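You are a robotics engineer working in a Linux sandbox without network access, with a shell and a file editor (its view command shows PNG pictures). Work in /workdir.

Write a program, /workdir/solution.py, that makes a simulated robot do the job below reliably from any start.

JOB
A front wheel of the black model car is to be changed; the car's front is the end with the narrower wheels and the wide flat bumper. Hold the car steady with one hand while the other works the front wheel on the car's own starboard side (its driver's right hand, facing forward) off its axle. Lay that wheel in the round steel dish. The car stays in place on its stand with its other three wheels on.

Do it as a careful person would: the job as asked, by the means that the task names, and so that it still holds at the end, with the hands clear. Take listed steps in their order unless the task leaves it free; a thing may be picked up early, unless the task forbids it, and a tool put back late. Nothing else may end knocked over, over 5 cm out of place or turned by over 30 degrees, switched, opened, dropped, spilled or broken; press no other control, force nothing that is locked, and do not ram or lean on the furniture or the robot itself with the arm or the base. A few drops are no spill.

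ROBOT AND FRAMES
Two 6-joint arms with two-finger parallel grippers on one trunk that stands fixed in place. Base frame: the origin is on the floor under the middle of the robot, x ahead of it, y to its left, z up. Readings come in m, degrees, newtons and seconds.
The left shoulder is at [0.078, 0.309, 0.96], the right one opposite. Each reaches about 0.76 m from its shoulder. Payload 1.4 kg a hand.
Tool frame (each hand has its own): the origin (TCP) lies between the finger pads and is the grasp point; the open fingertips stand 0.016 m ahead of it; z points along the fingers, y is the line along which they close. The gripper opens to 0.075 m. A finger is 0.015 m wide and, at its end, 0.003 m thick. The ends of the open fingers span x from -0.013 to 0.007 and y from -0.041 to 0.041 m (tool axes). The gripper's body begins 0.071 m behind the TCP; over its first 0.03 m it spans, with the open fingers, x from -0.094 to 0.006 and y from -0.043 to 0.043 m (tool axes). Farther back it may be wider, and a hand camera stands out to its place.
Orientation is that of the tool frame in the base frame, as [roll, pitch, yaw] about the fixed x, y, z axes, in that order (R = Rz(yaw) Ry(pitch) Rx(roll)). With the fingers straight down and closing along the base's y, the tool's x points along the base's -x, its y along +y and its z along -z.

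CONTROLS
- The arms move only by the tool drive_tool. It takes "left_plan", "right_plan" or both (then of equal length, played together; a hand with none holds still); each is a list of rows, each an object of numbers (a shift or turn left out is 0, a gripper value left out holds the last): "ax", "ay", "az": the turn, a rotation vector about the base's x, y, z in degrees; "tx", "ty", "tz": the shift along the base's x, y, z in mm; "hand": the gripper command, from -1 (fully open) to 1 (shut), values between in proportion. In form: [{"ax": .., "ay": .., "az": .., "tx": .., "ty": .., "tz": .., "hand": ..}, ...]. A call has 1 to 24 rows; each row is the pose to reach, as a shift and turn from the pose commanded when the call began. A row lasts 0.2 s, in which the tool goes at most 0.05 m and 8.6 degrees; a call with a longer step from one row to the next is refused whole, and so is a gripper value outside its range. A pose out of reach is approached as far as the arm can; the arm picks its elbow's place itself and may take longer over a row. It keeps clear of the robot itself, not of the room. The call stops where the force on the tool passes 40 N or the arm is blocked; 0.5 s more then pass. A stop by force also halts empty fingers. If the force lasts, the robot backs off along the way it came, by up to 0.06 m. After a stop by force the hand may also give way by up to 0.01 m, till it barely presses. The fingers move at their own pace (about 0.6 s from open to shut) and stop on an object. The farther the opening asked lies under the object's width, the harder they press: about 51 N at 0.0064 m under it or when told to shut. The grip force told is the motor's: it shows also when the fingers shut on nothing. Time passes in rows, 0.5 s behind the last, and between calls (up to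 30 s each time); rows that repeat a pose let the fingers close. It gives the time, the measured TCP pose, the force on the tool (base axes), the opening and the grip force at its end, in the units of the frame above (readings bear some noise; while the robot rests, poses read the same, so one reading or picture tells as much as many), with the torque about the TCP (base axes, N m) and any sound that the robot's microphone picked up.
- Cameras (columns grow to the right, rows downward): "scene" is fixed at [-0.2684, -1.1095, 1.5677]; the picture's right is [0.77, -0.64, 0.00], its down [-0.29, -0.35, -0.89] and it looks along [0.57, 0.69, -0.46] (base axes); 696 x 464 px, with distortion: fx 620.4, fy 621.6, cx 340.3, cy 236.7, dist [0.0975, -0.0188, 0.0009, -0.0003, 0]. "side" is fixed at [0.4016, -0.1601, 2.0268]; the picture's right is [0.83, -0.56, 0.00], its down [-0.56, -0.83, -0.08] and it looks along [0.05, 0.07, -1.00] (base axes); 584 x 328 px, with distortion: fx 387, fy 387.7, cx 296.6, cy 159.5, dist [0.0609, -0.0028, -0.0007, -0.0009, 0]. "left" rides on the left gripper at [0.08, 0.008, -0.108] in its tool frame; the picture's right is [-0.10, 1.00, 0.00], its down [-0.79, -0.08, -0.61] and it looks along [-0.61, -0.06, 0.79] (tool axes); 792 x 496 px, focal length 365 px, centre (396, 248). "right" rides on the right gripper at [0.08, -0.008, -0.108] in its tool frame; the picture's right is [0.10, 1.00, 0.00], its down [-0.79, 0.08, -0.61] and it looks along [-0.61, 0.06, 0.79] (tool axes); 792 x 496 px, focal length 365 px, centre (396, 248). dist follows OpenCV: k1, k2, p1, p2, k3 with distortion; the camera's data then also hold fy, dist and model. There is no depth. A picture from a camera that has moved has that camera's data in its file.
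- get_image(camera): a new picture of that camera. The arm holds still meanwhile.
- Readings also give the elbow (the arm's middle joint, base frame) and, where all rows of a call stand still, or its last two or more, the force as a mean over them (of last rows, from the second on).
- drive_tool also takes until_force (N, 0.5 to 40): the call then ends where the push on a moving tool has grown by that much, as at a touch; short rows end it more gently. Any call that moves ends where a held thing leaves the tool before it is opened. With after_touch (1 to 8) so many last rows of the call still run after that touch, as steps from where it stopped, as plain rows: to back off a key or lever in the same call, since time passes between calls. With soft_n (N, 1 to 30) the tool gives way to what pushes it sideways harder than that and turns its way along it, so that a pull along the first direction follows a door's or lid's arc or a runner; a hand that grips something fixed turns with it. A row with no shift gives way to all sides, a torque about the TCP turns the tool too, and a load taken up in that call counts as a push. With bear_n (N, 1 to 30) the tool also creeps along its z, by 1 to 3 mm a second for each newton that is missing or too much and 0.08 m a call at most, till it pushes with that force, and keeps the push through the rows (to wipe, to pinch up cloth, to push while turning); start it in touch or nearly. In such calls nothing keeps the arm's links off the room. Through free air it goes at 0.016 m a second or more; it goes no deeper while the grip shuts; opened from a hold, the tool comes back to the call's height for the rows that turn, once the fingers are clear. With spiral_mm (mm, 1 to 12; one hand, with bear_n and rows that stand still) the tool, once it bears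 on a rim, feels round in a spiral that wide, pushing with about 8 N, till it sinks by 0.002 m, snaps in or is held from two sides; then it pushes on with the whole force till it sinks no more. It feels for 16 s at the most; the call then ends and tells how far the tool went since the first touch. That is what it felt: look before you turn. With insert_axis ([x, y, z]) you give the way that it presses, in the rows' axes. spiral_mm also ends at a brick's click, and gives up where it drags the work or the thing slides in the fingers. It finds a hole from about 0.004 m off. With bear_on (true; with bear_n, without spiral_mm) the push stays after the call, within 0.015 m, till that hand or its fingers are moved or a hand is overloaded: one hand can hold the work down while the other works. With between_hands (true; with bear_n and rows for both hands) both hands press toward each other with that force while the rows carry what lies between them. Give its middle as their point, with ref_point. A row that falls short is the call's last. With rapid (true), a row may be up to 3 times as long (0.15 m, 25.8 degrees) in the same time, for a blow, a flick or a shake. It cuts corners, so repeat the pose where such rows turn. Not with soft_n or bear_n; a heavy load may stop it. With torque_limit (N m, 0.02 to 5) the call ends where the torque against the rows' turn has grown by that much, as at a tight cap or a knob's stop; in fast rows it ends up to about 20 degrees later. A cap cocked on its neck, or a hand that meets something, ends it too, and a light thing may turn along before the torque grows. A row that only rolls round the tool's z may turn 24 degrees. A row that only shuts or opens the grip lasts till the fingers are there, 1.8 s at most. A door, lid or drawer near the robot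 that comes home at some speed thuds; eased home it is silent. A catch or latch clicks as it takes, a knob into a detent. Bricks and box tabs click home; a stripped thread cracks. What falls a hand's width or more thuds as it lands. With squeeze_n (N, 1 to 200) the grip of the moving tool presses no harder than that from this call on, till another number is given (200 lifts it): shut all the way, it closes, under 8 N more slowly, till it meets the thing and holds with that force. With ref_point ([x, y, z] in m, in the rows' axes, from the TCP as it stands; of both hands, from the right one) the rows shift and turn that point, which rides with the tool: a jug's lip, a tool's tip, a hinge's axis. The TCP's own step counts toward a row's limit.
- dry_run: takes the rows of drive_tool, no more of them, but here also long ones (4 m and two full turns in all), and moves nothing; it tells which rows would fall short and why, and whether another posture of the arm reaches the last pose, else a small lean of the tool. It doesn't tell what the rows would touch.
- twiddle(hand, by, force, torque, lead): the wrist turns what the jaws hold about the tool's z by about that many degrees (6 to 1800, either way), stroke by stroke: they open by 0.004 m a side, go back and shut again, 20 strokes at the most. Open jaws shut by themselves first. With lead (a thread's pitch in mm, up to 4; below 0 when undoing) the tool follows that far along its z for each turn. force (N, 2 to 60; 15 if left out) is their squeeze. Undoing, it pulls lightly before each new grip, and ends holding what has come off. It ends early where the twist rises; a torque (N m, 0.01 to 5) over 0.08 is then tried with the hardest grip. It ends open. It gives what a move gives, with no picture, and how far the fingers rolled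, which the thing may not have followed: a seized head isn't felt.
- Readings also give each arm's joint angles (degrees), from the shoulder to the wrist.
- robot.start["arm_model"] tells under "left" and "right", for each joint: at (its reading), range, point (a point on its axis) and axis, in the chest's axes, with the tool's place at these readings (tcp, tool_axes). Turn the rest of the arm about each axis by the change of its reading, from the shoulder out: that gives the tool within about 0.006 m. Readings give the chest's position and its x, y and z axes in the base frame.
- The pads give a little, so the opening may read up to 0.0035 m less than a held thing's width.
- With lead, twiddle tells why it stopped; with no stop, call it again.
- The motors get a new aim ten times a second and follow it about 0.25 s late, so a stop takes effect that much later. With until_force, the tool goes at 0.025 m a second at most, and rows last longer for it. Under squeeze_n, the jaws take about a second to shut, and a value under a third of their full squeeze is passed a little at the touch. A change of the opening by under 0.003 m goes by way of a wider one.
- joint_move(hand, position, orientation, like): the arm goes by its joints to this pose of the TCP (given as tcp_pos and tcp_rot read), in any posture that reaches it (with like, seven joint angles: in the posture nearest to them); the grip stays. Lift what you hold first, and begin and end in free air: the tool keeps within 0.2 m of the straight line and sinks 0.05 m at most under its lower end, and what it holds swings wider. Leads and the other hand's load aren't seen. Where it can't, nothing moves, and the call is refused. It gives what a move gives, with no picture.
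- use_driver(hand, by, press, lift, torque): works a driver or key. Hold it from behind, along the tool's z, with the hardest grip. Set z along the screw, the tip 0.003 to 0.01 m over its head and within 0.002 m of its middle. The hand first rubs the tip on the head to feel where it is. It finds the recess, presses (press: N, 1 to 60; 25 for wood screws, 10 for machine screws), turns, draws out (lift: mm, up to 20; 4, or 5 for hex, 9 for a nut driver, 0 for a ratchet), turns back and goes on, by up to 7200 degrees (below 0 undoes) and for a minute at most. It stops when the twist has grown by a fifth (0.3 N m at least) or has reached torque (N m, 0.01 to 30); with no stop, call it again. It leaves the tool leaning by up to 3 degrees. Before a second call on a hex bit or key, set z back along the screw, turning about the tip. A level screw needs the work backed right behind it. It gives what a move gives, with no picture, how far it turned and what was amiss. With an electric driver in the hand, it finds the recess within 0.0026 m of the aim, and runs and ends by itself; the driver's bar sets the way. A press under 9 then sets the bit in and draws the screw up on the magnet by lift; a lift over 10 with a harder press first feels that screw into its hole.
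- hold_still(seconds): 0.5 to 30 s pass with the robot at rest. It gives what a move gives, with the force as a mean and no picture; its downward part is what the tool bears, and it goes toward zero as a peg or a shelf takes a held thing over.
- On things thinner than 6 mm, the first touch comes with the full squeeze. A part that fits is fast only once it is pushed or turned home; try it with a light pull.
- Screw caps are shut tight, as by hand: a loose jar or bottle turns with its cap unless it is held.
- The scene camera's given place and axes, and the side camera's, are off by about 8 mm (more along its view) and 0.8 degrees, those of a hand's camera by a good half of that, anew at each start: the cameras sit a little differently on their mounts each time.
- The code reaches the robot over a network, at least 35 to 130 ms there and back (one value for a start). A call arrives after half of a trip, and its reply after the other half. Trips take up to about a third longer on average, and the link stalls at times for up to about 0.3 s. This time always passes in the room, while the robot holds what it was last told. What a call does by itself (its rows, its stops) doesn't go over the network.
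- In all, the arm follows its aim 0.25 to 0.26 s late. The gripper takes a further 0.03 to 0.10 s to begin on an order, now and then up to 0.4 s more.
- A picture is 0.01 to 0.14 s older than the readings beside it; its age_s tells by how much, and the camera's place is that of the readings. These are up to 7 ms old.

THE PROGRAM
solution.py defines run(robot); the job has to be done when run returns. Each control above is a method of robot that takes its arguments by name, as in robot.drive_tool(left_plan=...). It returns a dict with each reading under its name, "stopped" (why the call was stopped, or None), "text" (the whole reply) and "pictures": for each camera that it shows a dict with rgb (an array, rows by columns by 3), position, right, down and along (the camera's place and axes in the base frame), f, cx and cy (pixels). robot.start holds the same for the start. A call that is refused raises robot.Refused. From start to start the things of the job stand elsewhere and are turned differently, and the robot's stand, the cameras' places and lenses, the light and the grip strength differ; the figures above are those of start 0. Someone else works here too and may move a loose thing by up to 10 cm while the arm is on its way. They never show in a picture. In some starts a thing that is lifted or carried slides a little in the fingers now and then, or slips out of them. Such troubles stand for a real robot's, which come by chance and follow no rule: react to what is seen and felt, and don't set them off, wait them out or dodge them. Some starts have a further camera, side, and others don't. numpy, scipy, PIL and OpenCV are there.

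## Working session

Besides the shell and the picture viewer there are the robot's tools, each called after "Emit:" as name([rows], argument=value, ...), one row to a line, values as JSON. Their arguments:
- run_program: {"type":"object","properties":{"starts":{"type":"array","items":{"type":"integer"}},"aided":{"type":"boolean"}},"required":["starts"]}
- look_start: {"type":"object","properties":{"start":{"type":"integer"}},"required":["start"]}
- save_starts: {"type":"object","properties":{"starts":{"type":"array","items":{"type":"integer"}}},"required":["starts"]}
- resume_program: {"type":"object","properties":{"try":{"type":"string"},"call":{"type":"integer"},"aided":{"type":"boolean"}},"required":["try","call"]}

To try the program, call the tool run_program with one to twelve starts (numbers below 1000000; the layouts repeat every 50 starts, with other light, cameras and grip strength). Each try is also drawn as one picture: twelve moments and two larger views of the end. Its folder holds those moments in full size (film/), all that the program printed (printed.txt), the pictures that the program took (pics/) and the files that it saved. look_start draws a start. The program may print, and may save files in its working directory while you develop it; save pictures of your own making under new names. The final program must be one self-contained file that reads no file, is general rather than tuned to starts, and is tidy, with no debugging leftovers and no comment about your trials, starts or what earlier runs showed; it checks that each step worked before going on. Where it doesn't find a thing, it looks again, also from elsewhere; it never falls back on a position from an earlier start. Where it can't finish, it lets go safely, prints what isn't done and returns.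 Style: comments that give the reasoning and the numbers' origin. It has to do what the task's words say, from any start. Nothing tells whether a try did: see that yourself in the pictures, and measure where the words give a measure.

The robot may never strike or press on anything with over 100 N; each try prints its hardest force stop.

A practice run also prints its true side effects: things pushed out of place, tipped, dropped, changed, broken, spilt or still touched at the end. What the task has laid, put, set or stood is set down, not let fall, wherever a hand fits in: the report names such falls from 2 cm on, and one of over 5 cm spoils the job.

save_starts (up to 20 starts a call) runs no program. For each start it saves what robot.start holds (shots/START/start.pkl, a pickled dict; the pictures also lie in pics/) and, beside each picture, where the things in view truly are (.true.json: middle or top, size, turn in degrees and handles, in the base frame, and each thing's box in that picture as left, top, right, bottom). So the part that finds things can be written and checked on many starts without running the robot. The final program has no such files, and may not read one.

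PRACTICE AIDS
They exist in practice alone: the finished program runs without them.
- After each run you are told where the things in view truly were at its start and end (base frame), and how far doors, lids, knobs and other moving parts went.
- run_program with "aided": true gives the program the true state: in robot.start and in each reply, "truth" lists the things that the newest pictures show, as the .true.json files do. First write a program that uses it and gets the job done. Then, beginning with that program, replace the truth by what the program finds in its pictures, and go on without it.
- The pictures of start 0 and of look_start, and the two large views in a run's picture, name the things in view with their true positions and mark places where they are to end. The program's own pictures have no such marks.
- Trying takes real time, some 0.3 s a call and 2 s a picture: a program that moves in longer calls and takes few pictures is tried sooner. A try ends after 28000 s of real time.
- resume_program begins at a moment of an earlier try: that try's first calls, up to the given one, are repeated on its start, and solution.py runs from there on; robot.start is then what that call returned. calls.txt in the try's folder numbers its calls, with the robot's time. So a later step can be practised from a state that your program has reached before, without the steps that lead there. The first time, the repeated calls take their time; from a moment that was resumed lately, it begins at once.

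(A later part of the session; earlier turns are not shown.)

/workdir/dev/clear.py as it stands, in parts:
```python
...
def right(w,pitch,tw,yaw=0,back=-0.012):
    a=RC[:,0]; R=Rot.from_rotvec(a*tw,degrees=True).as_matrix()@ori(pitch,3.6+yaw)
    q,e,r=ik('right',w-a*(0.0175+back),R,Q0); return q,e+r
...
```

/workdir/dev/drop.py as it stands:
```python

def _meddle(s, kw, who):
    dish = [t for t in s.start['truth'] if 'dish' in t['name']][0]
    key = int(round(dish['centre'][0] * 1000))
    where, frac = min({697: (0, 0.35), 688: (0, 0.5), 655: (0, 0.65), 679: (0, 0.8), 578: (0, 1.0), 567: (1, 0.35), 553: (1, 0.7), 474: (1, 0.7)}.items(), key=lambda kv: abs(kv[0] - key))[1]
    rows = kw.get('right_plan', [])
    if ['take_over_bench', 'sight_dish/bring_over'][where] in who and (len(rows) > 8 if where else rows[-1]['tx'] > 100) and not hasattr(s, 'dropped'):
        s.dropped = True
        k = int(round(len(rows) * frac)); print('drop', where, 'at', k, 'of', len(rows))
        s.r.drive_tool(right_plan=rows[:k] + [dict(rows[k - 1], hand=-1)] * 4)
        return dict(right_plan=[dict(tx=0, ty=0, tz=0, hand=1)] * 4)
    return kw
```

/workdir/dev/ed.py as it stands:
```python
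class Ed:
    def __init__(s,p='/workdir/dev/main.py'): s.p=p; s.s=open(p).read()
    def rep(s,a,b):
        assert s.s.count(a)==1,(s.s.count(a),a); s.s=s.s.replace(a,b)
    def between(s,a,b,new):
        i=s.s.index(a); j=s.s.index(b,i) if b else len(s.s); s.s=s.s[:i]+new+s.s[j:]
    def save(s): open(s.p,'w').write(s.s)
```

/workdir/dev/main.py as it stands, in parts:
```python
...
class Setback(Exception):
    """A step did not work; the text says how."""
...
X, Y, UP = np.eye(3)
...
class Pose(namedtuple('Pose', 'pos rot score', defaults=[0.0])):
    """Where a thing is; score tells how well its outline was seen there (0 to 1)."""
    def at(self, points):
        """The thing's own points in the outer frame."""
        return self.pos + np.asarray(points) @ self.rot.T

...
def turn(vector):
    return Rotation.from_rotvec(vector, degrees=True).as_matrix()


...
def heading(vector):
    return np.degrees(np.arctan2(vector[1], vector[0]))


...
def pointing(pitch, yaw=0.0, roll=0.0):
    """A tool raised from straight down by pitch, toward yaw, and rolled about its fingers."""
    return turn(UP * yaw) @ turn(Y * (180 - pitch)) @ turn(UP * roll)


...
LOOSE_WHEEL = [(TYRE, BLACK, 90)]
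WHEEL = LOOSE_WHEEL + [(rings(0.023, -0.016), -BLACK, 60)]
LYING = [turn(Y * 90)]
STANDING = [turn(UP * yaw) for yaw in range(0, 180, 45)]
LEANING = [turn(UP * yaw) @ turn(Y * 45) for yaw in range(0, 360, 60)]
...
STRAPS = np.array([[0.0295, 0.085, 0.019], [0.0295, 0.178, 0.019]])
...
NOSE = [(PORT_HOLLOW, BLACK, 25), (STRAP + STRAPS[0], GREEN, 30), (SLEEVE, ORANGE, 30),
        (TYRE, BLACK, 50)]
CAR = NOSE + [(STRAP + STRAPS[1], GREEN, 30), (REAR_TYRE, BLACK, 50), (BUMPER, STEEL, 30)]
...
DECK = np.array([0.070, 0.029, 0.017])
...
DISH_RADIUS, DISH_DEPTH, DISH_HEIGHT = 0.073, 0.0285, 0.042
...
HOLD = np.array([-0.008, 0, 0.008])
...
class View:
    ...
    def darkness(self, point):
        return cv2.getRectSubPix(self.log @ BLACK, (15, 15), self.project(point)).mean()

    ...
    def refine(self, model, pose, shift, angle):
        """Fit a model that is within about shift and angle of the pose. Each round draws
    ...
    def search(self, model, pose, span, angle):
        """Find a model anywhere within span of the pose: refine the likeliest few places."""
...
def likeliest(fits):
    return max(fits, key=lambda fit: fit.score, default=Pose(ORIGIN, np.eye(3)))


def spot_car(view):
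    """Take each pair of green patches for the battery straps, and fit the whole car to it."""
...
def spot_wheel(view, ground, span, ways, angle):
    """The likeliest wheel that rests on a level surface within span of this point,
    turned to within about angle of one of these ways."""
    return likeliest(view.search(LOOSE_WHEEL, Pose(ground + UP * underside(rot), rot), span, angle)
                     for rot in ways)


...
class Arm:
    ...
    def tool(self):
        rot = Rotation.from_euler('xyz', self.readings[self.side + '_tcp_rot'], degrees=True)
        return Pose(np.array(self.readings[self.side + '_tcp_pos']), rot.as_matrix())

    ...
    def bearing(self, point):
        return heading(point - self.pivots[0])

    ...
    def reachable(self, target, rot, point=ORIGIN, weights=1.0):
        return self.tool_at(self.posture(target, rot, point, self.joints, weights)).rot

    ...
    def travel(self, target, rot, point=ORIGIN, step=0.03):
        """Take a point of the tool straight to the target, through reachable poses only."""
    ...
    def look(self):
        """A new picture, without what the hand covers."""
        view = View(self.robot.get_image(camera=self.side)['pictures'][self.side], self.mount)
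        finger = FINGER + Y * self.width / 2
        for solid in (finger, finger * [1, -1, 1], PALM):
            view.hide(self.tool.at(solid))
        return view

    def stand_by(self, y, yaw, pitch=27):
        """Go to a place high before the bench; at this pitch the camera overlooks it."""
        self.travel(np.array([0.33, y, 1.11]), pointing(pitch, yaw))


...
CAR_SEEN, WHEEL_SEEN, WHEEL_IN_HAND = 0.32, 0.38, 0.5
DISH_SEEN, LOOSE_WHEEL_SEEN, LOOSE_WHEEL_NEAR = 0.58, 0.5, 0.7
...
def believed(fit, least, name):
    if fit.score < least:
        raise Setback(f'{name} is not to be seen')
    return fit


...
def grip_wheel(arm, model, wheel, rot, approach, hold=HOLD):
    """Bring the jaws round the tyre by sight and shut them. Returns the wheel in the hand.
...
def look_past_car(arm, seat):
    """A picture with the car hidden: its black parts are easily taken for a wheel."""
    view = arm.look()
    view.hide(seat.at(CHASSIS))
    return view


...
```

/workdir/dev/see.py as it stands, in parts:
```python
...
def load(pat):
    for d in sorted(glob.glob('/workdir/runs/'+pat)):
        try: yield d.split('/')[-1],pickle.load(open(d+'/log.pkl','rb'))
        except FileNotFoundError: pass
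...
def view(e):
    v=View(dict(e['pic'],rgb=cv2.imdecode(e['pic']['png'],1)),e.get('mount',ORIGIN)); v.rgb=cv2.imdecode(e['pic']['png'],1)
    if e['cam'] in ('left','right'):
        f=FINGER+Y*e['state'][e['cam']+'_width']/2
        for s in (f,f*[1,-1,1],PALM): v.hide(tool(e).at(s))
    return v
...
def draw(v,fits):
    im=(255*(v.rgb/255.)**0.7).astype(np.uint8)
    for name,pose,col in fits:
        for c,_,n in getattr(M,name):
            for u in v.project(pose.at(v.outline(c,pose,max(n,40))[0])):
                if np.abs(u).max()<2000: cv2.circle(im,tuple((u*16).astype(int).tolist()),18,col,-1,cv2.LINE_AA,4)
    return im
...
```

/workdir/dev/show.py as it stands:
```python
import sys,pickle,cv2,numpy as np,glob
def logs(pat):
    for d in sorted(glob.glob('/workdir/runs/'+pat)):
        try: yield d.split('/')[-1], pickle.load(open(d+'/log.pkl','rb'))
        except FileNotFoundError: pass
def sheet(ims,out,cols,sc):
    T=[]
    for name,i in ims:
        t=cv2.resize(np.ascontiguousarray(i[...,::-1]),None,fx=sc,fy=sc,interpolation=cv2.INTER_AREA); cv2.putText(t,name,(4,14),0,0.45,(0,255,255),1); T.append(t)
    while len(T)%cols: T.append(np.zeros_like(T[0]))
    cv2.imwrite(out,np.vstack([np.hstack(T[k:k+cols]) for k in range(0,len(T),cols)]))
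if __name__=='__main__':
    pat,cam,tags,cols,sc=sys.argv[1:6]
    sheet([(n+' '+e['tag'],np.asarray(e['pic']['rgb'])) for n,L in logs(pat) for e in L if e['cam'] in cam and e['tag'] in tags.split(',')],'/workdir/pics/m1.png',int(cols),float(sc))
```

Emit:
run_program(starts=[347,319,321,331], aided=true)

```text
start 347: the program ran to its end; ended at 102 s after 74 calls; force stops 0; side effects: none; picture: runs/052_start347/film.png
truly, at the start (base frame, m): model car middle [0.634, 0.069, 0.936], turned -90.0 degrees; right front axle middle [0.522, -0.048, 0.896], turned to -0.0 degrees (shut 0.0, open 360.0); steel parts dish middle [0.679, -0.482, 0.871], turned -85.0 degrees; rear wheel middle [0.512, 0.244, 0.901], turned -86.0 degrees; right rear battery strap middle [0.543, 0.133, 0.896], turned -90.0 degrees; pack A connector middle [0.543, 0.084, 0.907], turned to -0.0 degrees (shut 0.0, open 40.0); right battery plug middle [0.544, 0.06, 0.907], turned 3.0 degrees; battery pack middle [0.538, 0.098, 0.9], turned -87.0 degrees; red battery lead middle [0.544, 0.029, 0.908]; right front battery strap middle [0.549, 0.04, 0.895], turned -90.0 degrees; pinion gear middle [0.573, 0.168, 0.91], turned to -0.0 degrees (shut 0.0, open 360.0); black battery lead middle [0.55, 0.029, 0.909]; spur gear middle [0.568, 0.201, 0.906], turned to 0.0 degrees (shut 0.0, open 360.0); front wheel middle [0.528, -0.047, 0.896], turned -86.0 degrees; right steering knuckle middle [0.534, -0.047, 0.896], turned to 0.0 degrees (shut -14.0, open 14.0); pliers middle [0.546, -0.177, 0.857], turned -153.0 degrees
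truly, at the end (base frame, m): model car middle [0.635, 0.069, 0.936], turned -90.0 degrees; right front axle middle [0.523, -0.048, 0.896], turned to 9.4 degrees (shut 0.0, open 360.0); steel parts dish middle [0.679, -0.482, 0.871], turned -85.0 degrees; rear wheel middle [0.512, 0.243, 0.901], turned -86.0 degrees; right rear battery strap middle [0.543, 0.132, 0.896], turned -90.0 degrees; pack A connector middle [0.543, 0.083, 0.907], turned to -0.0 degrees (shut 0.0, open 40.0); right battery plug middle [0.545, 0.059, 0.907], turned 4.0 degrees; pinion gear middle [0.574, 0.167, 0.91], turned to 54.5 degrees (shut 0.0, open 360.0); spur gear middle [0.568, 0.2, 0.906], turned to -18.9 degrees (shut 0.0, open 360.0); battery pack middle [0.538, 0.097, 0.9], turned -86.0 degrees; red battery lead middle [0.545, 0.028, 0.907]; right front battery strap middle [0.549, 0.039, 0.895], turned -90.0 degrees; black battery lead middle [0.551, 0.028, 0.909]; car power switch middle [0.59, 0.036, 0.915], slid to 0.0 (shut 0.0, open 0.004); cooling fan middle [0.622, 0.085, 0.916], turned to 0.0 degrees (shut 0.0, open 360.0); right steering knuckle middle [0.534, -0.048, 0.896], turned to -0.0 degrees (shut -14.0, open 14.0)
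truly, parts that move: right front axle turns from 0 (shut) to 360 (open) degrees: -0 at the start, -0 to 9.4 on the way, 9.4 at the end; pack A connector turns from 0 (shut) to 40 (open) degrees: -0 at the start, -0 to -0 on the way, -0 at the end; pinion gear turns from 0 (shut) to 360 (open) degrees: -0 at the start, -0 to 54.5 on the way, 54.5 at the end; spur gear turns from 0 (shut) to 360 (open) degrees: 0 at the start, -18.9 to 0 on the way, -18.9 at the end; right steering knuckle turns from -14 (shut) to 14 (open) degrees: 0 at the start, -0.2 to 0 on the way, -0 at the end; pliers handle turns from 0 (shut) to 32 (open) degrees: 0 at the start, 0 to 0 on the way, 0 at the end; right body post turns from -90 (shut) to 90 (open) degrees: -0 at the start, -0 to -0 on the way, 0 at the end; right rear axle turns from 0 (shut) to 360 (open) degrees: -0 at the start, -0 to -0 on the way, -0 at the end
believed off by 150
The starboard front wheel is off the car and lies in the dish.

start 319: the program ran to its end; ended at 98 s after 73 calls; force stops 0; side effects: none; picture: runs/052_start319/film.png
truly, at the start (base frame, m): model car middle [0.584, 0.069, 0.936], turned -90.0 degrees; steel parts dish middle [0.578, -0.362, 0.871], turned 90.0 degrees; rear wheel middle [0.462, 0.244, 0.901], turned -86.0 degrees; right rear battery strap middle [0.493, 0.133, 0.896], turned -90.0 degrees; pack A connector middle [0.493, 0.084, 0.907], turned to -0.0 degrees (shut 0.0, open 40.0); front wheel middle [0.478, -0.047, 0.896], turned -86.0 degrees; right battery plug middle [0.494, 0.06, 0.907], turned 3.0 degrees; battery pack middle [0.488, 0.098, 0.9], turned -87.0 degrees; pliers middle [0.496, -0.177, 0.857], turned -153.0 degrees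; pinion gear middle [0.523, 0.168, 0.91], turned to -0.0 degrees (shut 0.0, open 360.0); spur gear middle [0.518, 0.201, 0.906], turned to 0.0 degrees (shut 0.0, open 360.0); right front battery strap middle [0.499, 0.04, 0.895], turned -90.0 degrees; body clip middle [0.531, -0.096, 0.914], turned -65.0 degrees; pliers handle middle [0.489, -0.208, 0.858], turned to 0.0 degrees (shut 0.0, open 32.0); right body post middle [0.535, -0.095, 0.909], turned to -0.0 degrees (shut -90.0, open 90.0); cooling fan middle [0.572, 0.086, 0.916], turned to 0.0 degrees (shut 0.0, open 360.0)
truly, at the end (base frame, m): model car middle [0.585, 0.069, 0.936], turned -90.0 degrees; right front axle middle [0.474, -0.048, 0.896], turned to 6.6 degrees (shut 0.0, open 360.0); steel parts dish middle [0.578, -0.362, 0.871], turned 90.0 degrees; rear wheel middle [0.462, 0.243, 0.901], turned -86.0 degrees; right rear battery strap middle [0.494, 0.132, 0.896], turned -90.0 degrees; pack A connector middle [0.494, 0.083, 0.907], turned to -0.0 degrees (shut 0.0, open 40.0); pinion gear middle [0.524, 0.167, 0.91], turned to 38.3 degrees (shut 0.0, open 360.0); spur gear middle [0.518, 0.2, 0.906], turned to -13.2 degrees (shut 0.0, open 360.0); right battery plug middle [0.495, 0.059, 0.907], turned 4.0 degrees; battery pack middle [0.489, 0.097, 0.9], turned -86.0 degrees; red battery lead middle [0.496, 0.028, 0.908]; right front battery strap middle [0.5, 0.039, 0.895], turned -90.0 degrees; black battery lead middle [0.502, 0.028, 0.909]; car power switch middle [0.541, 0.036, 0.915], slid to 0.0 (shut 0.0, open 0.004); cooling fan middle [0.573, 0.085, 0.916], turned to -0.0 degrees (shut 0.0, open 360.0); right steering knuckle middle [0.485, -0.048, 0.896], turned to -0.5 degrees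 (shut -14.0, open 14.0)
truly, parts that move: pack A connector turns from 0 (shut) to 40 (open) degrees: -0 at the start, -0 to -0 on the way, -0 at the end; pinion gear turns from 0 (shut) to 360 (open) degrees: -0 at the start, -0 to 38.3 on the way, 38.3 at the end; spur gear turns from 0 (shut) to 360 (open) degrees: 0 at the start, -13.2 to 0 on the way, -13.2 at the end; pliers handle turns from 0 (shut) to 32 (open) degrees: 0 at the start, 0 to 0 on the way, 0 at the end; right body post turns from -90 (shut) to 90 (open) degrees: -0 at the start, -0 to -0 on the way, -0 at the end; cooling fan turns from 0 (shut) to 360 (open) degrees: 0 at the start, 0 to 0 on the way, -0 at the end; right front axle turns from 0 (shut) to 360 (open) degrees: -0 at the start, -0 to 6.7 on the way, 6.6 at the end; right rear axle turns from 0 (shut) to 360 (open) degrees: -0 at the start, -0 to -0 on the way, -0 at the end
believed off by 270
The starboard front wheel is off the car and lies in the dish.

start 321: the program ran to its end; ended at 102 s after 75 calls; force stops 0; side effects: none; picture: runs/052_start321/film.png
truly, at the start (base frame, m): model car middle [0.634, 0.119, 0.936], turned -90.0 degrees; right front axle middle [0.522, 0.003, 0.896], turned to -0.0 degrees (shut 0.0, open 360.0); steel parts dish middle [0.567, -0.425, 0.871], turned 19.0 degrees; pack A connector middle [0.543, 0.134, 0.907], turned to -0.0 degrees (shut 0.0, open 40.0); right rear battery strap middle [0.543, 0.183, 0.896], turned -90.0 degrees; right rear axle middle [0.508, 0.294, 0.901], turned to -0.0 degrees (shut 0.0, open 360.0); right battery plug middle [0.544, 0.11, 0.907], turned 4.0 degrees; rear wheel middle [0.512, 0.294, 0.901], turned -86.0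 degrees; battery pack middle [0.538, 0.148, 0.9], turned -86.0 degrees; red battery lead middle [0.544, 0.079, 0.908]; right front battery strap middle [0.549, 0.09, 0.895], turned -90.0 degrees; black battery lead middle [0.55, 0.079, 0.909]; pinion gear middle [0.573, 0.218, 0.91], turned to -0.0 degrees (shut 0.0, open 360.0); front wheel middle [0.528, 0.003, 0.896], turned -86.0 degrees; spur gear middle [0.568, 0.251, 0.906], turned to 0.0 degrees (shut 0.0, open 360.0); pliers middle [0.546, -0.127, 0.857], turned -153.0 degrees
truly, at the end (base frame, m): model car middle [0.635, 0.119, 0.936], turned -90.0 degrees; right front axle middle [0.523, 0.002, 0.896], turned to 19.0 degrees (shut 0.0, open 360.0); steel parts dish middle [0.567, -0.425, 0.871], turned 19.0 degrees; pack A connector middle [0.543, 0.133, 0.907], turned to -0.0 degrees (shut 0.0, open 40.0); right rear battery strap middle [0.543, 0.182, 0.896], turned -90.0 degrees; right battery plug middle [0.545, 0.109, 0.907], turned 4.0 degrees; rear wheel middle [0.512, 0.293, 0.901], turned -86.0 degrees; red battery lead middle [0.545, 0.078, 0.907]; battery pack middle [0.538, 0.147, 0.9], turned -86.0 degrees; black battery lead middle [0.551, 0.078, 0.909]; right front battery strap middle [0.549, 0.089, 0.895], turned -90.0 degrees; pinion gear middle [0.574, 0.217, 0.91], turned to 109.6 degrees (shut 0.0, open 360.0); spur gear middle [0.568, 0.251, 0.906], turned to -37.9 degrees (shut 0.0, open 360.0); front wheel middle [0.566, -0.423, 0.881], turned -160.0 degrees; car power switch middle [0.59, 0.086, 0.915], slid to 0.0 (shut 0.0, open 0.004); right steering knuckle middle [0.535, 0.002, 0.896], turned to -1.0 degrees (shut -14.0, open 14.0)
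truly, parts that move: right front axle turns from 0 (shut) to 360 (open) degrees: -0 at the start, -0 to 19.1 on the way, 19 at the end; pack A connector turns from 0 (shut) to 40 (open) degrees: -0 at the start, -0 to -0 on the way, -0 at the end; right rear axle turns from 0 (shut) to 360 (open) degrees: -0 at the start, -0 to -0 on the way, -0 at the end; pinion gear turns from 0 (shut) to 360 (open) degrees: -0 at the start, -0 to 109.6 on the way, 109.6 at the end; spur gear turns from 0 (shut) to 360 (open) degrees: 0 at the start, -37.9 to 0 on the way, -37.9 at the end; pliers handle turns from 0 (shut) to 32 (open) degrees: 0 at the start, 0 to 0 on the way, 0 at the end; cooling fan turns from 0 (shut) to 360 (open) degrees: 0 at the start, 0 to 0 on the way, -0 at the end; right body post turns from -90 (shut) to 90 (open) degrees: -0 at the start, -0 to -0 on the way, -0 at the end
!! 59.3 left press_deck/press ['row 4 (row 4: the arm would meet the other arm; short by 0.006 m and 1.0 degrees)'] None None
believed off by 0
The starboard front wheel is off the car and lies in the dish.

start 331: the program ran to its end; ended at 100 s after 70 calls; force stops 0; side effects: none; picture: runs/052_start331/film.png
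truly, at the start (base frame, m): model car middle [0.534, 0.019, 0.936], turned -90.0 degrees; right front axle middle [0.422, -0.097, 0.896], turned to -0.0 degrees (shut 0.0, open 360.0); steel parts dish middle [0.49, -0.535, 0.871], turned -68.0 degrees; front wheel middle [0.428, -0.097, 0.896], turned -86.0 degrees; body clip middle [0.481, -0.146, 0.914], turned -65.0 degrees; pliers middle [0.446, -0.227, 0.857], turned -153.0 degrees; right body post middle [0.485, -0.145, 0.909], turned to -0.0 degrees (shut -90.0, open 90.0); pliers handle middle [0.439, -0.258, 0.858], turned to 0.0 degrees (shut 0.0, open 32.0); red battery lead middle [0.444, -0.021, 0.908]; right front battery strap middle [0.449, -0.01, 0.895], turned -90.0 degrees; right battery plug middle [0.444, 0.01, 0.907], turned 3.0 degrees; pack A connector middle [0.443, 0.034, 0.907], turned to -0.0 degrees (shut 0.0, open 40.0); battery pack middle [0.438, 0.048, 0.9], turned -87.0 degrees; body clip middle [0.574, -0.137, 0.914], turned -144.0 degrees; rear wheel middle [0.412, 0.194, 0.901], turned -86.0 degrees; left body post middle [0.576, -0.141, 0.909], turned to -0.0 degrees (shut -90.0, open 90.0)
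truly, at the end (base frame, m): model car middle [0.535, 0.019, 0.936], turned -90.0 degrees; right front axle middle [0.423, -0.098, 0.896], turned to 0.4 degrees (shut 0.0, open 360.0); steel parts dish middle [0.49, -0.535, 0.871], turned -68.0 degrees; rear wheel middle [0.412, 0.193, 0.901], turned -86.0 degrees; spur gear middle [0.468, 0.151, 0.906], turned to -0.9 degrees (shut 0.0, open 360.0); pinion gear middle [0.474, 0.118, 0.91], turned to 2.5 degrees (shut 0.0, open 360.0); right rear battery strap middle [0.443, 0.082, 0.896], turned -90.0 degrees; pack A connector middle [0.443, 0.034, 0.907], turned to -0.0 degrees (shut 0.0, open 40.0); battery pack middle [0.438, 0.048, 0.9], turned -86.0 degrees; right battery plug middle [0.445, 0.009, 0.907], turned 4.0 degrees; red battery lead middle [0.445, -0.022, 0.907]; right front battery strap middle [0.449, -0.011, 0.895], turned -90.0 degrees; black battery lead middle [0.451, -0.022, 0.909]; pliers handle middle [0.439, -0.258, 0.858], turned to 0.0 degrees (shut 0.0, open 32.0); cooling fan middle [0.522, 0.035, 0.916], turned to 0.0 degrees (shut 0.0, open 360.0); pliers middle [0.446, -0.227, 0.857], turned -153.0 degrees
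truly, parts that move: right front axle turns from 0 (shut) to 360 (open) degrees: -0 at the start, -0 to 0.6 on the way, 0.4 at the end; right body post turns from -90 (shut) to 90 (open) degrees: -0 at the start, -0 to -0 on the way, -0 at the end; pliers handle turns from 0 (shut) to 32 (open) degrees: 0 at the start, 0 to 0 on the way, 0 at the end; pack A connector turns from 0 (shut) to 40 (open) degrees: -0 at the start, -0 to -0 on the way, -0 at the end; left body post turns from -90 (shut) to 90 (open) degrees: -0 at the start, -0 to -0 on the way, 0 at the end; spur gear turns from 0 (shut) to 360 (open) degrees: 0 at the start, -0.9 to 0 on the way, -0.9 at the end; pinion gear turns from 0 (shut) to 360 (open) degrees: -0 at the start, -0 to 2.5 on the way, 2.5 at the end; right rear axle turns from 0 (shut) to 360 (open) degrees: -0 at the start, -0 to -0 on the way, -0 at the end
believed off by 90
!! 94.4 right withdraw/back_out/travel ['row 4 (row 4: joint 4 at its end (1 is at the shoulder); short by 0.009 m and 0.0 degrees)'] None None
The starboard front wheel is off the car and lies in the dish.
```

```bash
cd /workdir; python - <<'EOF'
import sys,collections; sys.path.insert(0,'dev')
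from see import *
S=collections.defaultdict(list)
for pat in ('04[67]_*','050_*','052_*','041_*','040_*'):
    for n,L in load(pat):
        for e in L:
            b={}
            for f in e['fits']:
                if f[0]: b[f[0]]=max(b.get(f[0],-1),f[2][2])
            for k,v in b.items(): S[(e['tag'][-34:],k)].append((round(float(v),2),n[9:]))
for k,v in S.items():
    v.sort(); print(k,len(v),v[:4],'med',v[len(v)//2][0],'max',v[-1][0])
EOF
awk 'length>100{print FILENAME": "FNR": "length}' dev/main.py; python -m pyflakes dev/main.py 2>&1 | head; python - <<'EOF'
import re,collections
s=open('/workdir/dev/main.py').read()
code=re.sub(r'#.*','',s)
c=collections.Counter(re.findall(r'[A-Za-z_]\w*',code))
names=set(re.findall(r'def (\w+)',s))|set(re.findall(r'\b[A-Z][A-Z_]{2,}\b',code))
print([n for n in names if c[n]<2])
EOF
```

```text
('find_car', 'CAR') 40 [(0.46, '324'), (0.46, '331'), (0.47, '331'), (0.5, '320')] med 0.54 max 0.6
('find_dish', 'DISH') 40 [(0.83, '336'), (0.85, '347'), (0.85, '347'), (0.86, '320')] med 0.88 max 0.9
('', 'CAR') 40 [(0.35, '324'), (0.35, '338'), (0.38, '323'), (0.38, '335')] med 0.45 max 0.49
('face_wheel', 'WHEEL') 80 [(0.65, '338'), (0.66, '313'), (0.67, '315'), (0.67, '326')] med 0.75 max 0.83
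('touch_deck', 'NOSE') 80 [(0.5, '347'), (0.51, '327'), (0.52, '336'), (0.52, '347')] med 0.61 max 0.75
('touch_deck', 'LOOSE_WHEEL') 28 [(0.8, '347'), (0.82, '329'), (0.83, '320'), (0.83, '331')] med 0.86 max 0.92
('grip_wheel/sight', 'WHEEL') 94 [(0.43, '319'), (0.52, '306'), (0.52, '326'), (0.55, '326')] med 0.64 max 0.74
('grip_wheel', 'WHEEL') 43 [(0.47, '341'), (0.5, '311'), (0.53, '319'), (0.54, '306')] med 0.65 max 0.73
('in_dish/sight_dish/look_past_wheel', 'WHEEL') 44 [(0.68, '324'), (0.69, '320'), (0.69, '338'), (0.7, '325')] med 0.75 max 0.87
('in_dish/sight_dish/look_past_wheel', 'DISH') 44 [(0.68, '321'), (0.68, '325'), (0.68, '329'), (0.69, '315')] med 0.77 max 0.86
('lay_in_dish/look_past_wheel', 'WHEEL') 72 [(0.43, '324'), (0.46, '329'), (0.51, '330'), (0.53, '323')] med 0.69 max 0.86
('lay_in_dish/look_past_wheel', 'DISH') 72 [(0.69, '321'), (0.7, '321'), (0.72, '325'), (0.73, '329')] med 0.82 max 0.88
('lay_in_dish/set_down', 'WHEEL') 36 [(0.17, '319'), (0.18, '307'), (0.21, '320'), (0.22, '336')] med 0.29 max 0.35
('wheel_in_dish/find_dish', 'DISH') 40 [(0.82, '336'), (0.82, '347'), (0.83, '347'), (0.85, '317')] med 0.87 max 0.89
('wheel_in_dish/find_dish', 'LOOSE_WHEEL') 40 [(0.57, '320'), (0.57, '327'), (0.58, '325'), (0.59, '302')] med 0.73 max 0.86
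('n_dish/lay_in_dish/look_past_wheel', 'WHEEL') 8 [(0.44, '331'), (0.49, '321'), (0.55, '319'), (0.61, '347')] med 0.65 max 0.71
('n_dish/lay_in_dish/look_past_wheel', 'DISH') 8 [(0.68, '321'), (0.73, '321'), (0.74, '331'), (0.78, '331')] med 0.84 max 0.86
('lay_in_dish/lay_in_dish/set_down', 'WHEEL') 4 [(0.26, '347'), (0.32, '319'), (0.33, '321'), (0.33, '331')] med 0.33 max 0.33
dev/main.py: 530: 101
dev/main.py: 862: 101
python3.13: No module named pyflakes
['run', 'INTER_LINEAR', 'TM_CCOEFF_NORMED', 'BORDER_REPLICATE']
```

```bash
cd /workdir; python - <<'EOF'
import sys; sys.path.insert(0,'dev')
from see import *
ims=[]
for pat,tag in (('047_start324',''),('050_start338',''),('047_start324','find_car'),('047_start320','wheel_in_dish/find_dish'),('047_start327','wheel_in_dish/find_dish'),('046_start325','wheel_in_dish/find_dish')):
    for n,L in load(pat):
        e=[e for e in L if e['tag']==tag][-1]; f=e['fits'][-1]
        ims.append(('%s %.2f'%(n,f[2][2]),draw(view(e),[(f[0],Pose(*f[2]),(0,255,255))])[:330,130:760]))
sheet(ims,'pics/m1.png',2,1.0)
EOF
```

```text
(no output)
```

View /workdir/pics/m1.png

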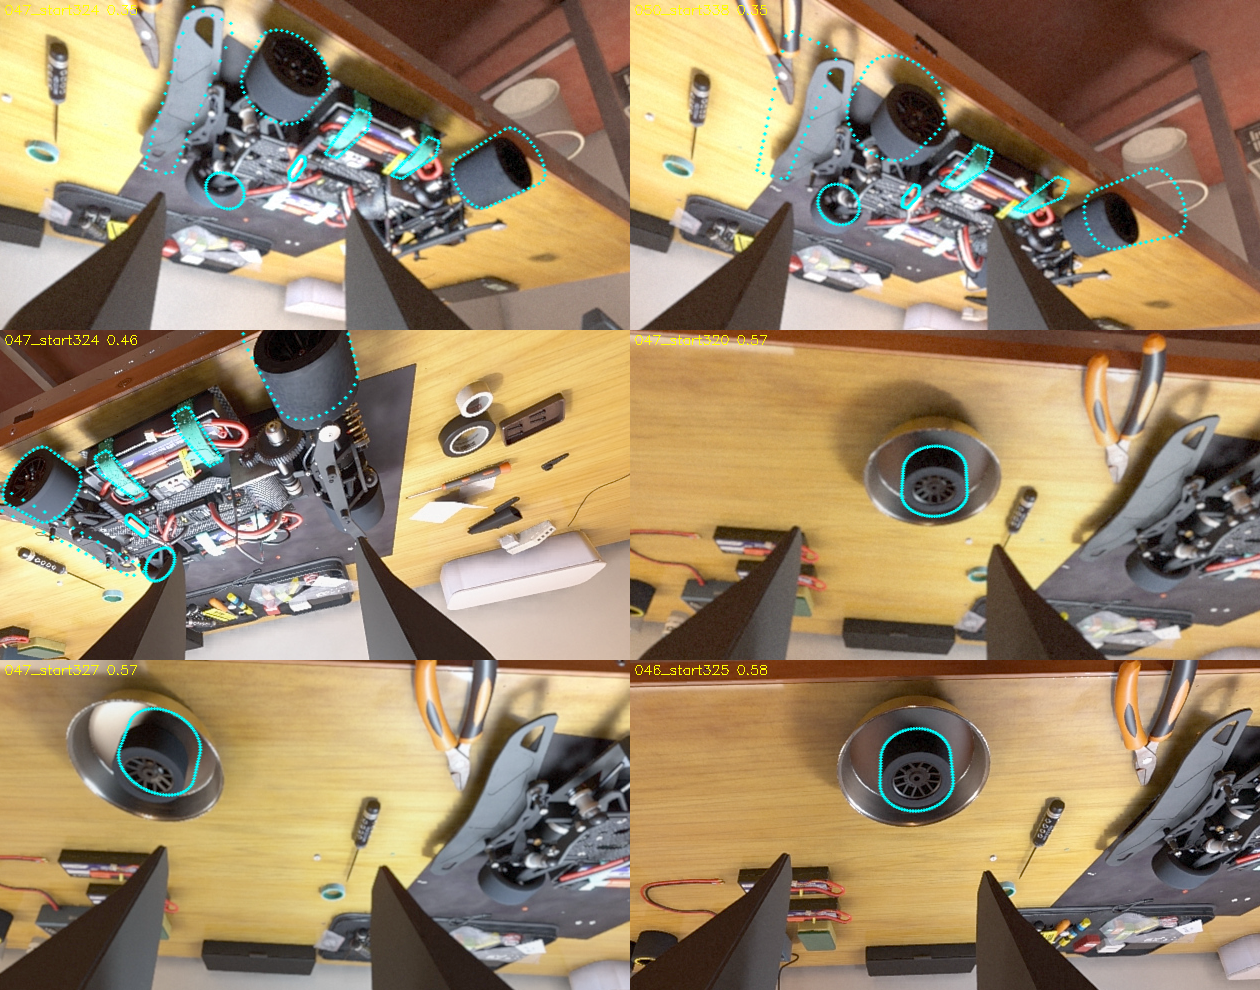

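```bash
cd /workdir; cat > dev/t_car2.py <<'EOF'
import sys,time; sys.path.insert(0,'/workdir/dev')
from see import *
from multiprocessing import Pool
def one(a):
    n,e,w=a; v=view(e); car=Pose(*e['fits'][0][1]); lev=Pose(car.pos,turn(UP*heading(car.rot@X)))
    A=v.search(CAR,car,0.06,3); B=spot_car(v); C=v.search(CAR,lev,0.06,3); D=likeliest([B,C]); E=likeliest([A,B])
    return n,[(f.score,np.linalg.norm(f.pos-w)*1000,heading(f.rot@X)-3.6) for f in (A,B,C,D,E)]
if __name__=='__main__':
    jobs={}
    for pat in ('03[6-9]_*','04*','05*'):
        for n,L in load(pat):
            e=[e for e in L if e['tag']=='' and e['fits'] and e['fits'][0][0]=='CAR']; w=[e for e in L if e['tag']=='face_wheel']
            if e and len(w)>1: jobs[n[9:]]=(n,e[0],w[1]['fits'][0][2][0])
    with Pool(8) as p: R=p.map(one,list(jobs.values()))
    a=np.array([r[1] for r in R]); print(len(R))
    for i,k in enumerate('ABCDE'): print(k,'score',np.sort(a[:,i,0])[[0,1,2,3,len(R)//2]].round(2),'err',np.sort(a[:,i,1])[[len(R)//2,-4,-3,-2,-1]].round(),'yaw',np.sort(abs(a[:,i,2]))[[len(R)//2,-3,-2,-1]].round(1),R[a[:,i,0].argmin()][0])
EOF
OMP_NUM_THREADS=1 python dev/t_car2.py
```

```text
48
A score [0.32 0.35 0.36 0.37 0.45] err [17. 46. 47. 48. 50.] yaw [1.7 3.8 4.5 4.9] 038_start301
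B score [0.32 0.35 0.42 0.42 0.45] err [19. 47. 62. 72. 74.] yaw [ 2.7 12.7 15.8 17.8] 050_start338
C score [0.31 0.32 0.34 0.35 0.45] err [18. 36. 37. 44. 47.] yaw [1.7 4.9 5.1 6.2] 047_start324
D score [0.34 0.4  0.42 0.42 0.46] err [19. 44. 46. 47. 62.] yaw [ 2.2  9.3  9.6 17.8] 050_start338
E score [0.35 0.4  0.42 0.42 0.45] err [18. 36. 47. 48. 62.] yaw [ 2.3  8.6  9.6 17.8] 050_start338
```

```bash
cd /workdir; cat > dev/t_car2.py <<'EOF'
import sys,time; sys.path.insert(0,'/workdir/dev')
from see import *
from multiprocessing import Pool
def one(a):
    n,e,w=a; v=view(e); car=Pose(*e['fits'][0][1]); lev=Pose(car.pos,turn(UP*heading(car.rot@X)))
    A=v.search(CAR,car,0.06,3); C=v.search(CAR,lev,(0.06,0.06,0.02),3); D=v.refine(CAR,C,0.01,3); E=v.search(CAR,lev,(0.06,0.06,0.01),3)
    F=Pose((C.pos+car.pos)/2,(C.rot+car.rot)/2,C.score)
    return n,[(f.score,np.linalg.norm(f.pos-w)*1000,heading(f.rot@X)-3.6,*(f.pos-w)*1000) for f in (A,car,C,D,E,F)]
if __name__=='__main__':
    jobs={}
    for pat in ('03[6-9]_*','04*','05*'):
        for n,L in load(pat):
            e=[e for e in L if e['tag']=='' and e['fits'] and e['fits'][0][0]=='CAR']; w=[e for e in L if e['tag']=='face_wheel']
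            if e and len(w)>1: jobs[n[9:]]=(n,e[0],w[1]['fits'][0][2][0])
    with Pool(8) as p: R=p.map(one,list(jobs.values()))
    a=np.array([r[1] for r in R]); print(len(R))
    for i,k in enumerate('ALCDEF'): print(k,'score',np.sort(a[:,i,0])[[0,1,2,3,len(R)//2]].round(2),'err',np.sort(a[:,i,1])[[len(R)//2,-4,-3,-2,-1]].round(),'yaw',np.sort(abs(a[:,i,2]))[[len(R)//2,-3,-2,-1]].round(1),a[:,i,3:].min(0).round(),a[:,i,3:].max(0).round(),R[a[:,i,0].argmin()][0])
EOF
OMP_NUM_THREADS=1 python dev/t_car2.py
```

```text
48
A score [0.32 0.35 0.36 0.37 0.45] err [17. 46. 47. 48. 50.] yaw [1.7 3.8 4.5 4.9] [-47. -26. -11.] [35. 25. 31.] 038_start301
L score [0.46 0.46 0.47 0.49 0.54] err [23. 44. 55. 63. 64.] yaw [1.6 4.4 5.1 6.8] [-45. -20. -50.] [31. 23. 27.] 047_start324
C score [0.36 0.37 0.37 0.38 0.45] err [18. 36. 40. 41. 66.] yaw [1.7 4.4 4.9 6.3] [-36. -16. -41.] [33. 41. 11.] 038_start301
D score [0.37 0.38 0.4  0.41 0.46] err [17. 36. 39. 39. 67.] yaw [1.8 4.3 5.2 6.3] [-36. -16. -42.] [34. 41.  9.] 038_start301
E score [0.24 0.25 0.32 0.33 0.44] err [23. 64. 84. 91. 91.] yaw [1.5 4.6 5.  6.2] [-61. -45. -55.] [64. 65. 35.] 038_start301
F score [0.36 0.37 0.37 0.38 0.45] err [15. 37. 42. 46. 56.] yaw [1.4 4.  4.4 6.5] [-25. -12. -46.] [28. 30. 15.] 038_start301
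```

```bash
cd /workdir; python - <<'EOF'
s=open('dev/t_car2.py').read()
i=s.index("    A=v.search"); j=s.index("    return n,")
s=s[:i]+"""    A=v.search(CAR,car,0.06,3); B=v.search(CAR,lev,0.06,3); R=lambda p:v.refine(CAR,p,0.012,3)
    C=likeliest([A,R(A)]); D=likeliest([A,B]); E=likeliest([R(A),R(B)]); F=R(R(A))
"""+s[j:]
open('dev/t_car2.py','w').write(s)
EOF
OMP_NUM_THREADS=1 python dev/t_car2.py
```

```text
48
A score [0.32 0.35 0.36 0.37 0.45] err [17. 46. 47. 48. 50.] yaw [1.7 3.8 4.5 4.9] [-47. -26. -11.] [35. 25. 31.] 038_start301
L score [0.46 0.46 0.47 0.49 0.54] err [23. 44. 55. 63. 64.] yaw [1.6 4.4 5.1 6.8] [-45. -20. -50.] [31. 23. 27.] 047_start324
C score [0.35 0.38 0.4  0.4  0.45] err [15. 44. 47. 48. 50.] yaw [1.9 4.9 5.3 6.2] [-47. -26. -10.] [34. 25. 30.] 050_start338
D score [0.32 0.35 0.36 0.38 0.45] err [16. 37. 46. 47. 48.] yaw [1.6 4.5 4.9 5.1] [-47. -19. -11.] [33. 25. 31.] 038_start301
E score [0.35 0.4  0.42 0.43 0.46] err [16. 36. 39. 44. 47.] yaw [1.7 5.  5.3 6.2] [-47. -17. -12.] [34. 29. 28.] 050_start338
F score [0.35 0.38 0.4  0.4  0.45] err [16. 44. 48. 48. 50.] yaw [1.8 5.  5.3 7. ] [-48. -26. -12.] [34. 25. 31.] 050_start338
```

```bash
cd /workdir; python - <<'EOF'
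s=open('dev/t_car2.py').read()
i=s.index("    A=v.search"); j=s.index("    return n,")
s=s[:i]+"""    A=v.search(CAR,car,0.06,3); R=lambda p:v.refine(CAR,p,0.012,3)
    C=v.search(LOOSE_WHEEL,A,0.05,3); D=likeliest([A,R(Pose(C.pos,A.rot))])
    E=likeliest([A]+[R(Pose(v.pos+(A.pos+A.rot@[0.05,0.1,0]-v.pos)*k-A.rot@[0.05,0.1,0],A.rot)) for k in (0.85,1,1.15,1.3)]); F=likeliest([v.search(CAR,Pose(w,turn(UP*3.6)),0.02,3),E,D])
"""+s[j:]
s+="    for r in sorted(R,key=lambda r:-r[1][0][1])[:7]: print(r[0],[(round(float(x[0]),2),round(x[1])) for x in r[1]])\n"
open('dev/t_car2.py','w').write(s)
EOF
OMP_NUM_THREADS=1 python dev/t_car2.py
```

```text
48
A score [0.32 0.35 0.36 0.37 0.45] err [17. 46. 47. 48. 50.] yaw [1.7 3.8 4.5 4.9] [-47. -26. -11.] [35. 25. 31.] 038_start301
L score [0.46 0.46 0.47 0.49 0.54] err [23. 44. 55. 63. 64.] yaw [1.6 4.4 5.1 6.8] [-45. -20. -50.] [31. 23. 27.] 047_start324
C score [0.46 0.5  0.51 0.51 0.54] err [56. 73. 78. 80. 83.] yaw [2.8 5.5 6.1 6.7] [-51. -30. -63.] [58. 37. 63.] 047_start327
D score [0.35 0.36 0.37 0.38 0.45] err [19. 47. 50. 50. 61.] yaw [1.9 4.6 4.9 5.3] [-47. -26. -12.] [35. 25. 32.] 050_start338
E score [0.4  0.41 0.42 0.42 0.45] err [15. 32. 32. 36. 47.] yaw [1.8 4.9 5.3 6.2] [-47. -16. -10.] [34. 25.  8.] 037_start55
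F score [0.4  0.42 0.43 0.43 0.46] err [18. 34. 36. 45. 47.] yaw [1.8 5.3 5.9 6.2] [-47. -17. -10.] [34. 25.  8.] 037_start55
050_start335 [(0.37, 50), (0.58, 31), (0.53, 49), (0.37, 50), (0.47, 19), (0.47, 19)]
050_start338 [(0.35, 48), (0.5, 28), (0.52, 62), (0.35, 47), (0.43, 25), (0.43, 24)]
049_start322 [(0.41, 47), (0.53, 21), (0.53, 23), (0.41, 47), (0.42, 47), (0.42, 47)]
047_start327 [(0.39, 46), (0.52, 44), (0.46, 73), (0.4, 50), (0.41, 13), (0.45, 22)]
052_start331 [(0.44, 37), (0.46, 40), (0.54, 24), (0.44, 37), (0.45, 36), (0.45, 36)]
046_start307 [(0.47, 33), (0.55, 31), (0.56, 24), (0.47, 27), (0.48, 32), (0.48, 32)]
050_start329 [(0.43, 32), (0.58, 28), (0.55, 59), (0.44, 45), (0.43, 26), (0.44, 45)]
```

```bash
cd /workdir; python - <<'EOF'
import sys; sys.path.insert(0,'dev')
from ed import Ed
e=Ed()
e.rep('''def find_dish(arm, height):''','''def find_car_again(arm, car):
    """Find the car that the other arm has seen; the two may read it 6 cm apart."""
    for aside, yaw in ((0.06, 25), (0.13, 40), (0.0, 15)):
        arm.stand_by(car.pos[1] - aside, yaw, 33)
        view = arm.look()
        rough = view.search(CAR, car, 0.06, 3)
        # A picture tells the distance least well, so try nearer and farther too.
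        ray = rough.at(STRAPS[0]) - view.pos
        seen = likeliest(view.refine(CAR, Pose(rough.pos + ray * share, rough.rot), 0.012, 3)
                         for share in (-0.15, 0, 0.15, 0.3))
        if seen.score > CAR_SEEN:
            return seen
    raise Setback('the car is not to be seen')


def find_dish(arm, height):''')
e.rep('''    right.stand_by(car.pos[1] - 0.06, 25, 33)
    seen = believed(right.look().search(CAR, car, 0.06, 3), CAR_SEEN, 'the car')
''','''    seen = find_car_again(right, car)
''')
e.rep("arm.look().search(WHEEL, wheel, 0.05, 2)","arm.look().search(WHEEL, wheel, 0.06, 2)")
e.rep('''    wheel = believed(view.refine(LOOSE_WHEEL, car, 0.005, (2, 2, 10)), LOOSE_WHEEL_SEEN, 'the wheel')
''','''    wheel = view.refine(LOOSE_WHEEL, car, 0.005, (2, 2, 10))
    believed(wheel, LOOSE_WHEEL_SEEN, 'the wheel')
''')
e.rep('''    print('Not done: the wheel is ' + ('not in the dish.' if job.wheel_off else 'still on the car.'))
''','''    place = 'off the car, but not in the dish' if job.wheel_off else 'still on the car'
    print(f'Not done: the wheel is {place}.')
''')
e.save()
EOF
cat > dev/t_span.py <<'EOF'
import sys; sys.path.insert(0,'/workdir/dev')
from see import *
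from multiprocessing import Pool
def one(a):
    n,c,e,w,t=a; v=view(c); rough=v.search(CAR,Pose(*c['fits'][0][1]),0.06,3); ray=rough.at(STRAPS[0])-v.pos
    seen=likeliest(v.refine(CAR,Pose(rough.pos+ray*s,rough.rot),0.012,3) for s in (-0.15,0,0.15,0.3))
    v=view(e); g=Pose(*e['fits'][0][1]); out=[]
    rng=np.random.default_rng(1)
    for k in range(4):
        f=v.search(WHEEL,g if k==0 else Pose(w+rng.uniform(-0.055,0.055,3),g.rot),0.06,2); out.append((f.score,np.linalg.norm(f.pos-w)*1000))
    return [seen.score,np.linalg.norm(seen.pos-w)*1000,min(o[0] for o in out),max(o[1] for o in out),*np.abs(t['fits'][0][2][0]-t['fits'][0][1][0])*1000]
if __name__=='__main__':
    jobs={}
    for pat in ('03[6-9]_*','04*','05*'):
        for n,L in load(pat):
            e=[e for e in L if e['tag']=='' and e['fits'] and e['fits'][0][0]=='CAR']; w=[e for e in L if e['tag']=='face_wheel']; t=[e for e in L if e['tag']=='touch_deck']
            if e and t and len(w)>1: jobs[n[9:]]=(n,e[0],w[0],w[1]['fits'][0][2][0],t[0])
    with Pool(8) as p: a=np.array(p.map(one,list(jobs.values())))
    np.set_printoptions(precision=2,suppress=True); print(np.sort(a,0)[[0,1,2,len(a)//2,-3,-2,-1]])
EOF
OMP_NUM_THREADS=1 python dev/t_span.py
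```

```text
[[ 0.4   2.92  0.69  0.76  0.28  0.14  0.02]
 [ 0.42  5.01  0.69  0.87  0.91  0.8   0.23]
 [ 0.42  5.59  0.71  0.9   1.27  0.96  0.28]
 [ 0.45 15.35  0.75  2.79  7.95  7.16  5.94]
 [ 0.48 32.75  0.79  5.93 26.86 20.75 15.2 ]
 [ 0.49 36.25  0.79  6.65 32.44 23.2  18.19]
 [ 0.49 47.17  0.82  6.71 32.81 26.86 18.27]]
```

```bash
cd /workdir; cat > dev/t_span.py <<'EOF'
import sys; sys.path.insert(0,'/workdir/dev')
from see import *
from multiprocessing import Pool
def one(a):
    n,d,z,t=a; r=[]
    for e in (d,z):
        v=view(e); dish=Pose(*e['fits'][0][2]); w=spot_wheel(v,dish.pos-UP*DISH_DEPTH,(0.03,0.03,0.008),LYING,3)
        r+=[w.score,v.darkness(w.pos)-v.darkness(dish.pos+[0,-0.1,-DISH_HEIGHT])]
    v=view(t); g=Pose(*t['fits'][0][1]); p=t['fits'][0][2][0]; out=[]; rng=np.random.default_rng(1)
    for k in range(4):
        f=v.search(NOSE,g if k==0 else Pose(p+rng.uniform(-0.04,0.04,3),g.rot),0.05,3); out.append((f.score,np.linalg.norm(f.at(DECK)-Pose(*t['fits'][0][2]).at(DECK))*1000))
    return r+[*out[0],min(o[0] for o in out),max(o[1] for o in out)]
if __name__=='__main__':
    jobs={}
    for pat in ('03[6-9]_*','04[0167]*','05[02]*'):
        for n,L in load(pat):
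            d=[e for e in L if e['tag']=='find_dish']; t=[e for e in L if e['tag']=='touch_deck']
            if d and t and 'wheel_in_dish' in L[-1]['tag']: jobs[n[9:]]=(n,d[-1],L[-1],t[0])
    with Pool(8) as p: a=np.array(p.map(one,list(jobs.values())))
    np.set_printoptions(precision=2,suppress=True); print(len(a)); print(np.sort(a,0)[[0,1,2,len(a)//2,-3,-2,-1]])
EOF
OMP_NUM_THREADS=1 python dev/t_span.py
```

```text
45
[[ 0.29  0.3   0.53  1.9   0.51  0.01  0.51  0.27]
 [ 0.29  0.33  0.56  1.91  0.51  0.05  0.51  0.38]
 [ 0.29  0.36  0.57  2.    0.52  0.08  0.52  0.47]
 [ 0.33  0.71  0.73  2.35  0.57  0.45  0.57  1.43]
 [ 0.39  1.18  0.86  3.02  0.61  2.82  0.61  4.28]
 [ 0.39  1.2   0.86  3.06  0.61  3.73  0.61  4.66]
 [ 0.39  1.35  0.86  3.38  0.62  4.66  0.62 10.55]]
```

```bash
cd /workdir; python - <<'EOF'
import sys; sys.path.insert(0,'dev')
from ed import Ed
e=Ed()
e.rep('''CAR_SEEN, WHEEL_SEEN, WHEEL_IN_HAND = 0.32, 0.38, 0.5
''','''CAR_SEEN, WHEEL_SEEN, WHEEL_IN_DISH, WHEEL_IN_HAND = 0.32, 0.38, 0.46, 0.5
''')
e.rep("return wheel.score > LOOSE_WHEEL_SEEN and inside","return wheel.score > WHEEL_IN_DISH and inside")
e.rep("((0.09, 0.04, 0.04), (0.025","((0.09, 0.04, 0.05), (0.025")
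e.between("def pick_up(","# ------------------------------------------------------------------- the job",'''def from_above(arm, wheel):
    """The hand's orientation for taking a loose wheel, with the jaws across a diameter."""
    reach = arm.reachable(wheel.pos, pointing(15, arm.bearing(wheel.pos)))
    across = np.cross(reach @ UP, wheel.rot @ X)
    # Of the two ways round, take the one that rolls the wrist less.
    across /= np.copysign(np.linalg.norm(across), across @ (2 * reach + arm.tool.rot) @ Y)
    return np.column_stack([np.cross(across, reach @ UP), across, reach @ UP])


def pick_up(arm, wheel, bench, seat):
    """Take a loose wheel. Returns False if it proves to be no wheel."""
    # Two looks, with the wheel at these places of the tool frame, well inside the picture.
    for ahead in ([-0.03, 0, 0.15], [0, 0, 0.085]):
        arm.travel(wheel.pos, from_above(arm, wheel), ahead)
        wheel = spot_wheel(look_past_car(arm, seat), np.r_[wheel.pos[:2], bench],
                           (0.06, 0.06, 0.02), LYING + STANDING + LEANING, 15)
        if wheel.score < LOOSE_WHEEL_NEAR:
            return False
    rot = from_above(arm, wheel)
    arm.way_out = [Pose(wheel.pos - rot @ UP * 0.03 + UP * 0.06, rot)]
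    # Held 7 mm higher, the fingertips stay a centimetre over the bench and pass flat tools.
    arm.held = grip_wheel(arm, LOOSE_WHEEL, wheel, rot, rot @ UP, HOLD - UP @ rot * 0.007)
    return True


''')
e.save()
EOF
awk 'length>100{print FILENAME": "FNR": "length}' dev/main.py; cat dev/main.py dev/harness.py dev/drop.py > solution.py
```

```text
(no output)
```

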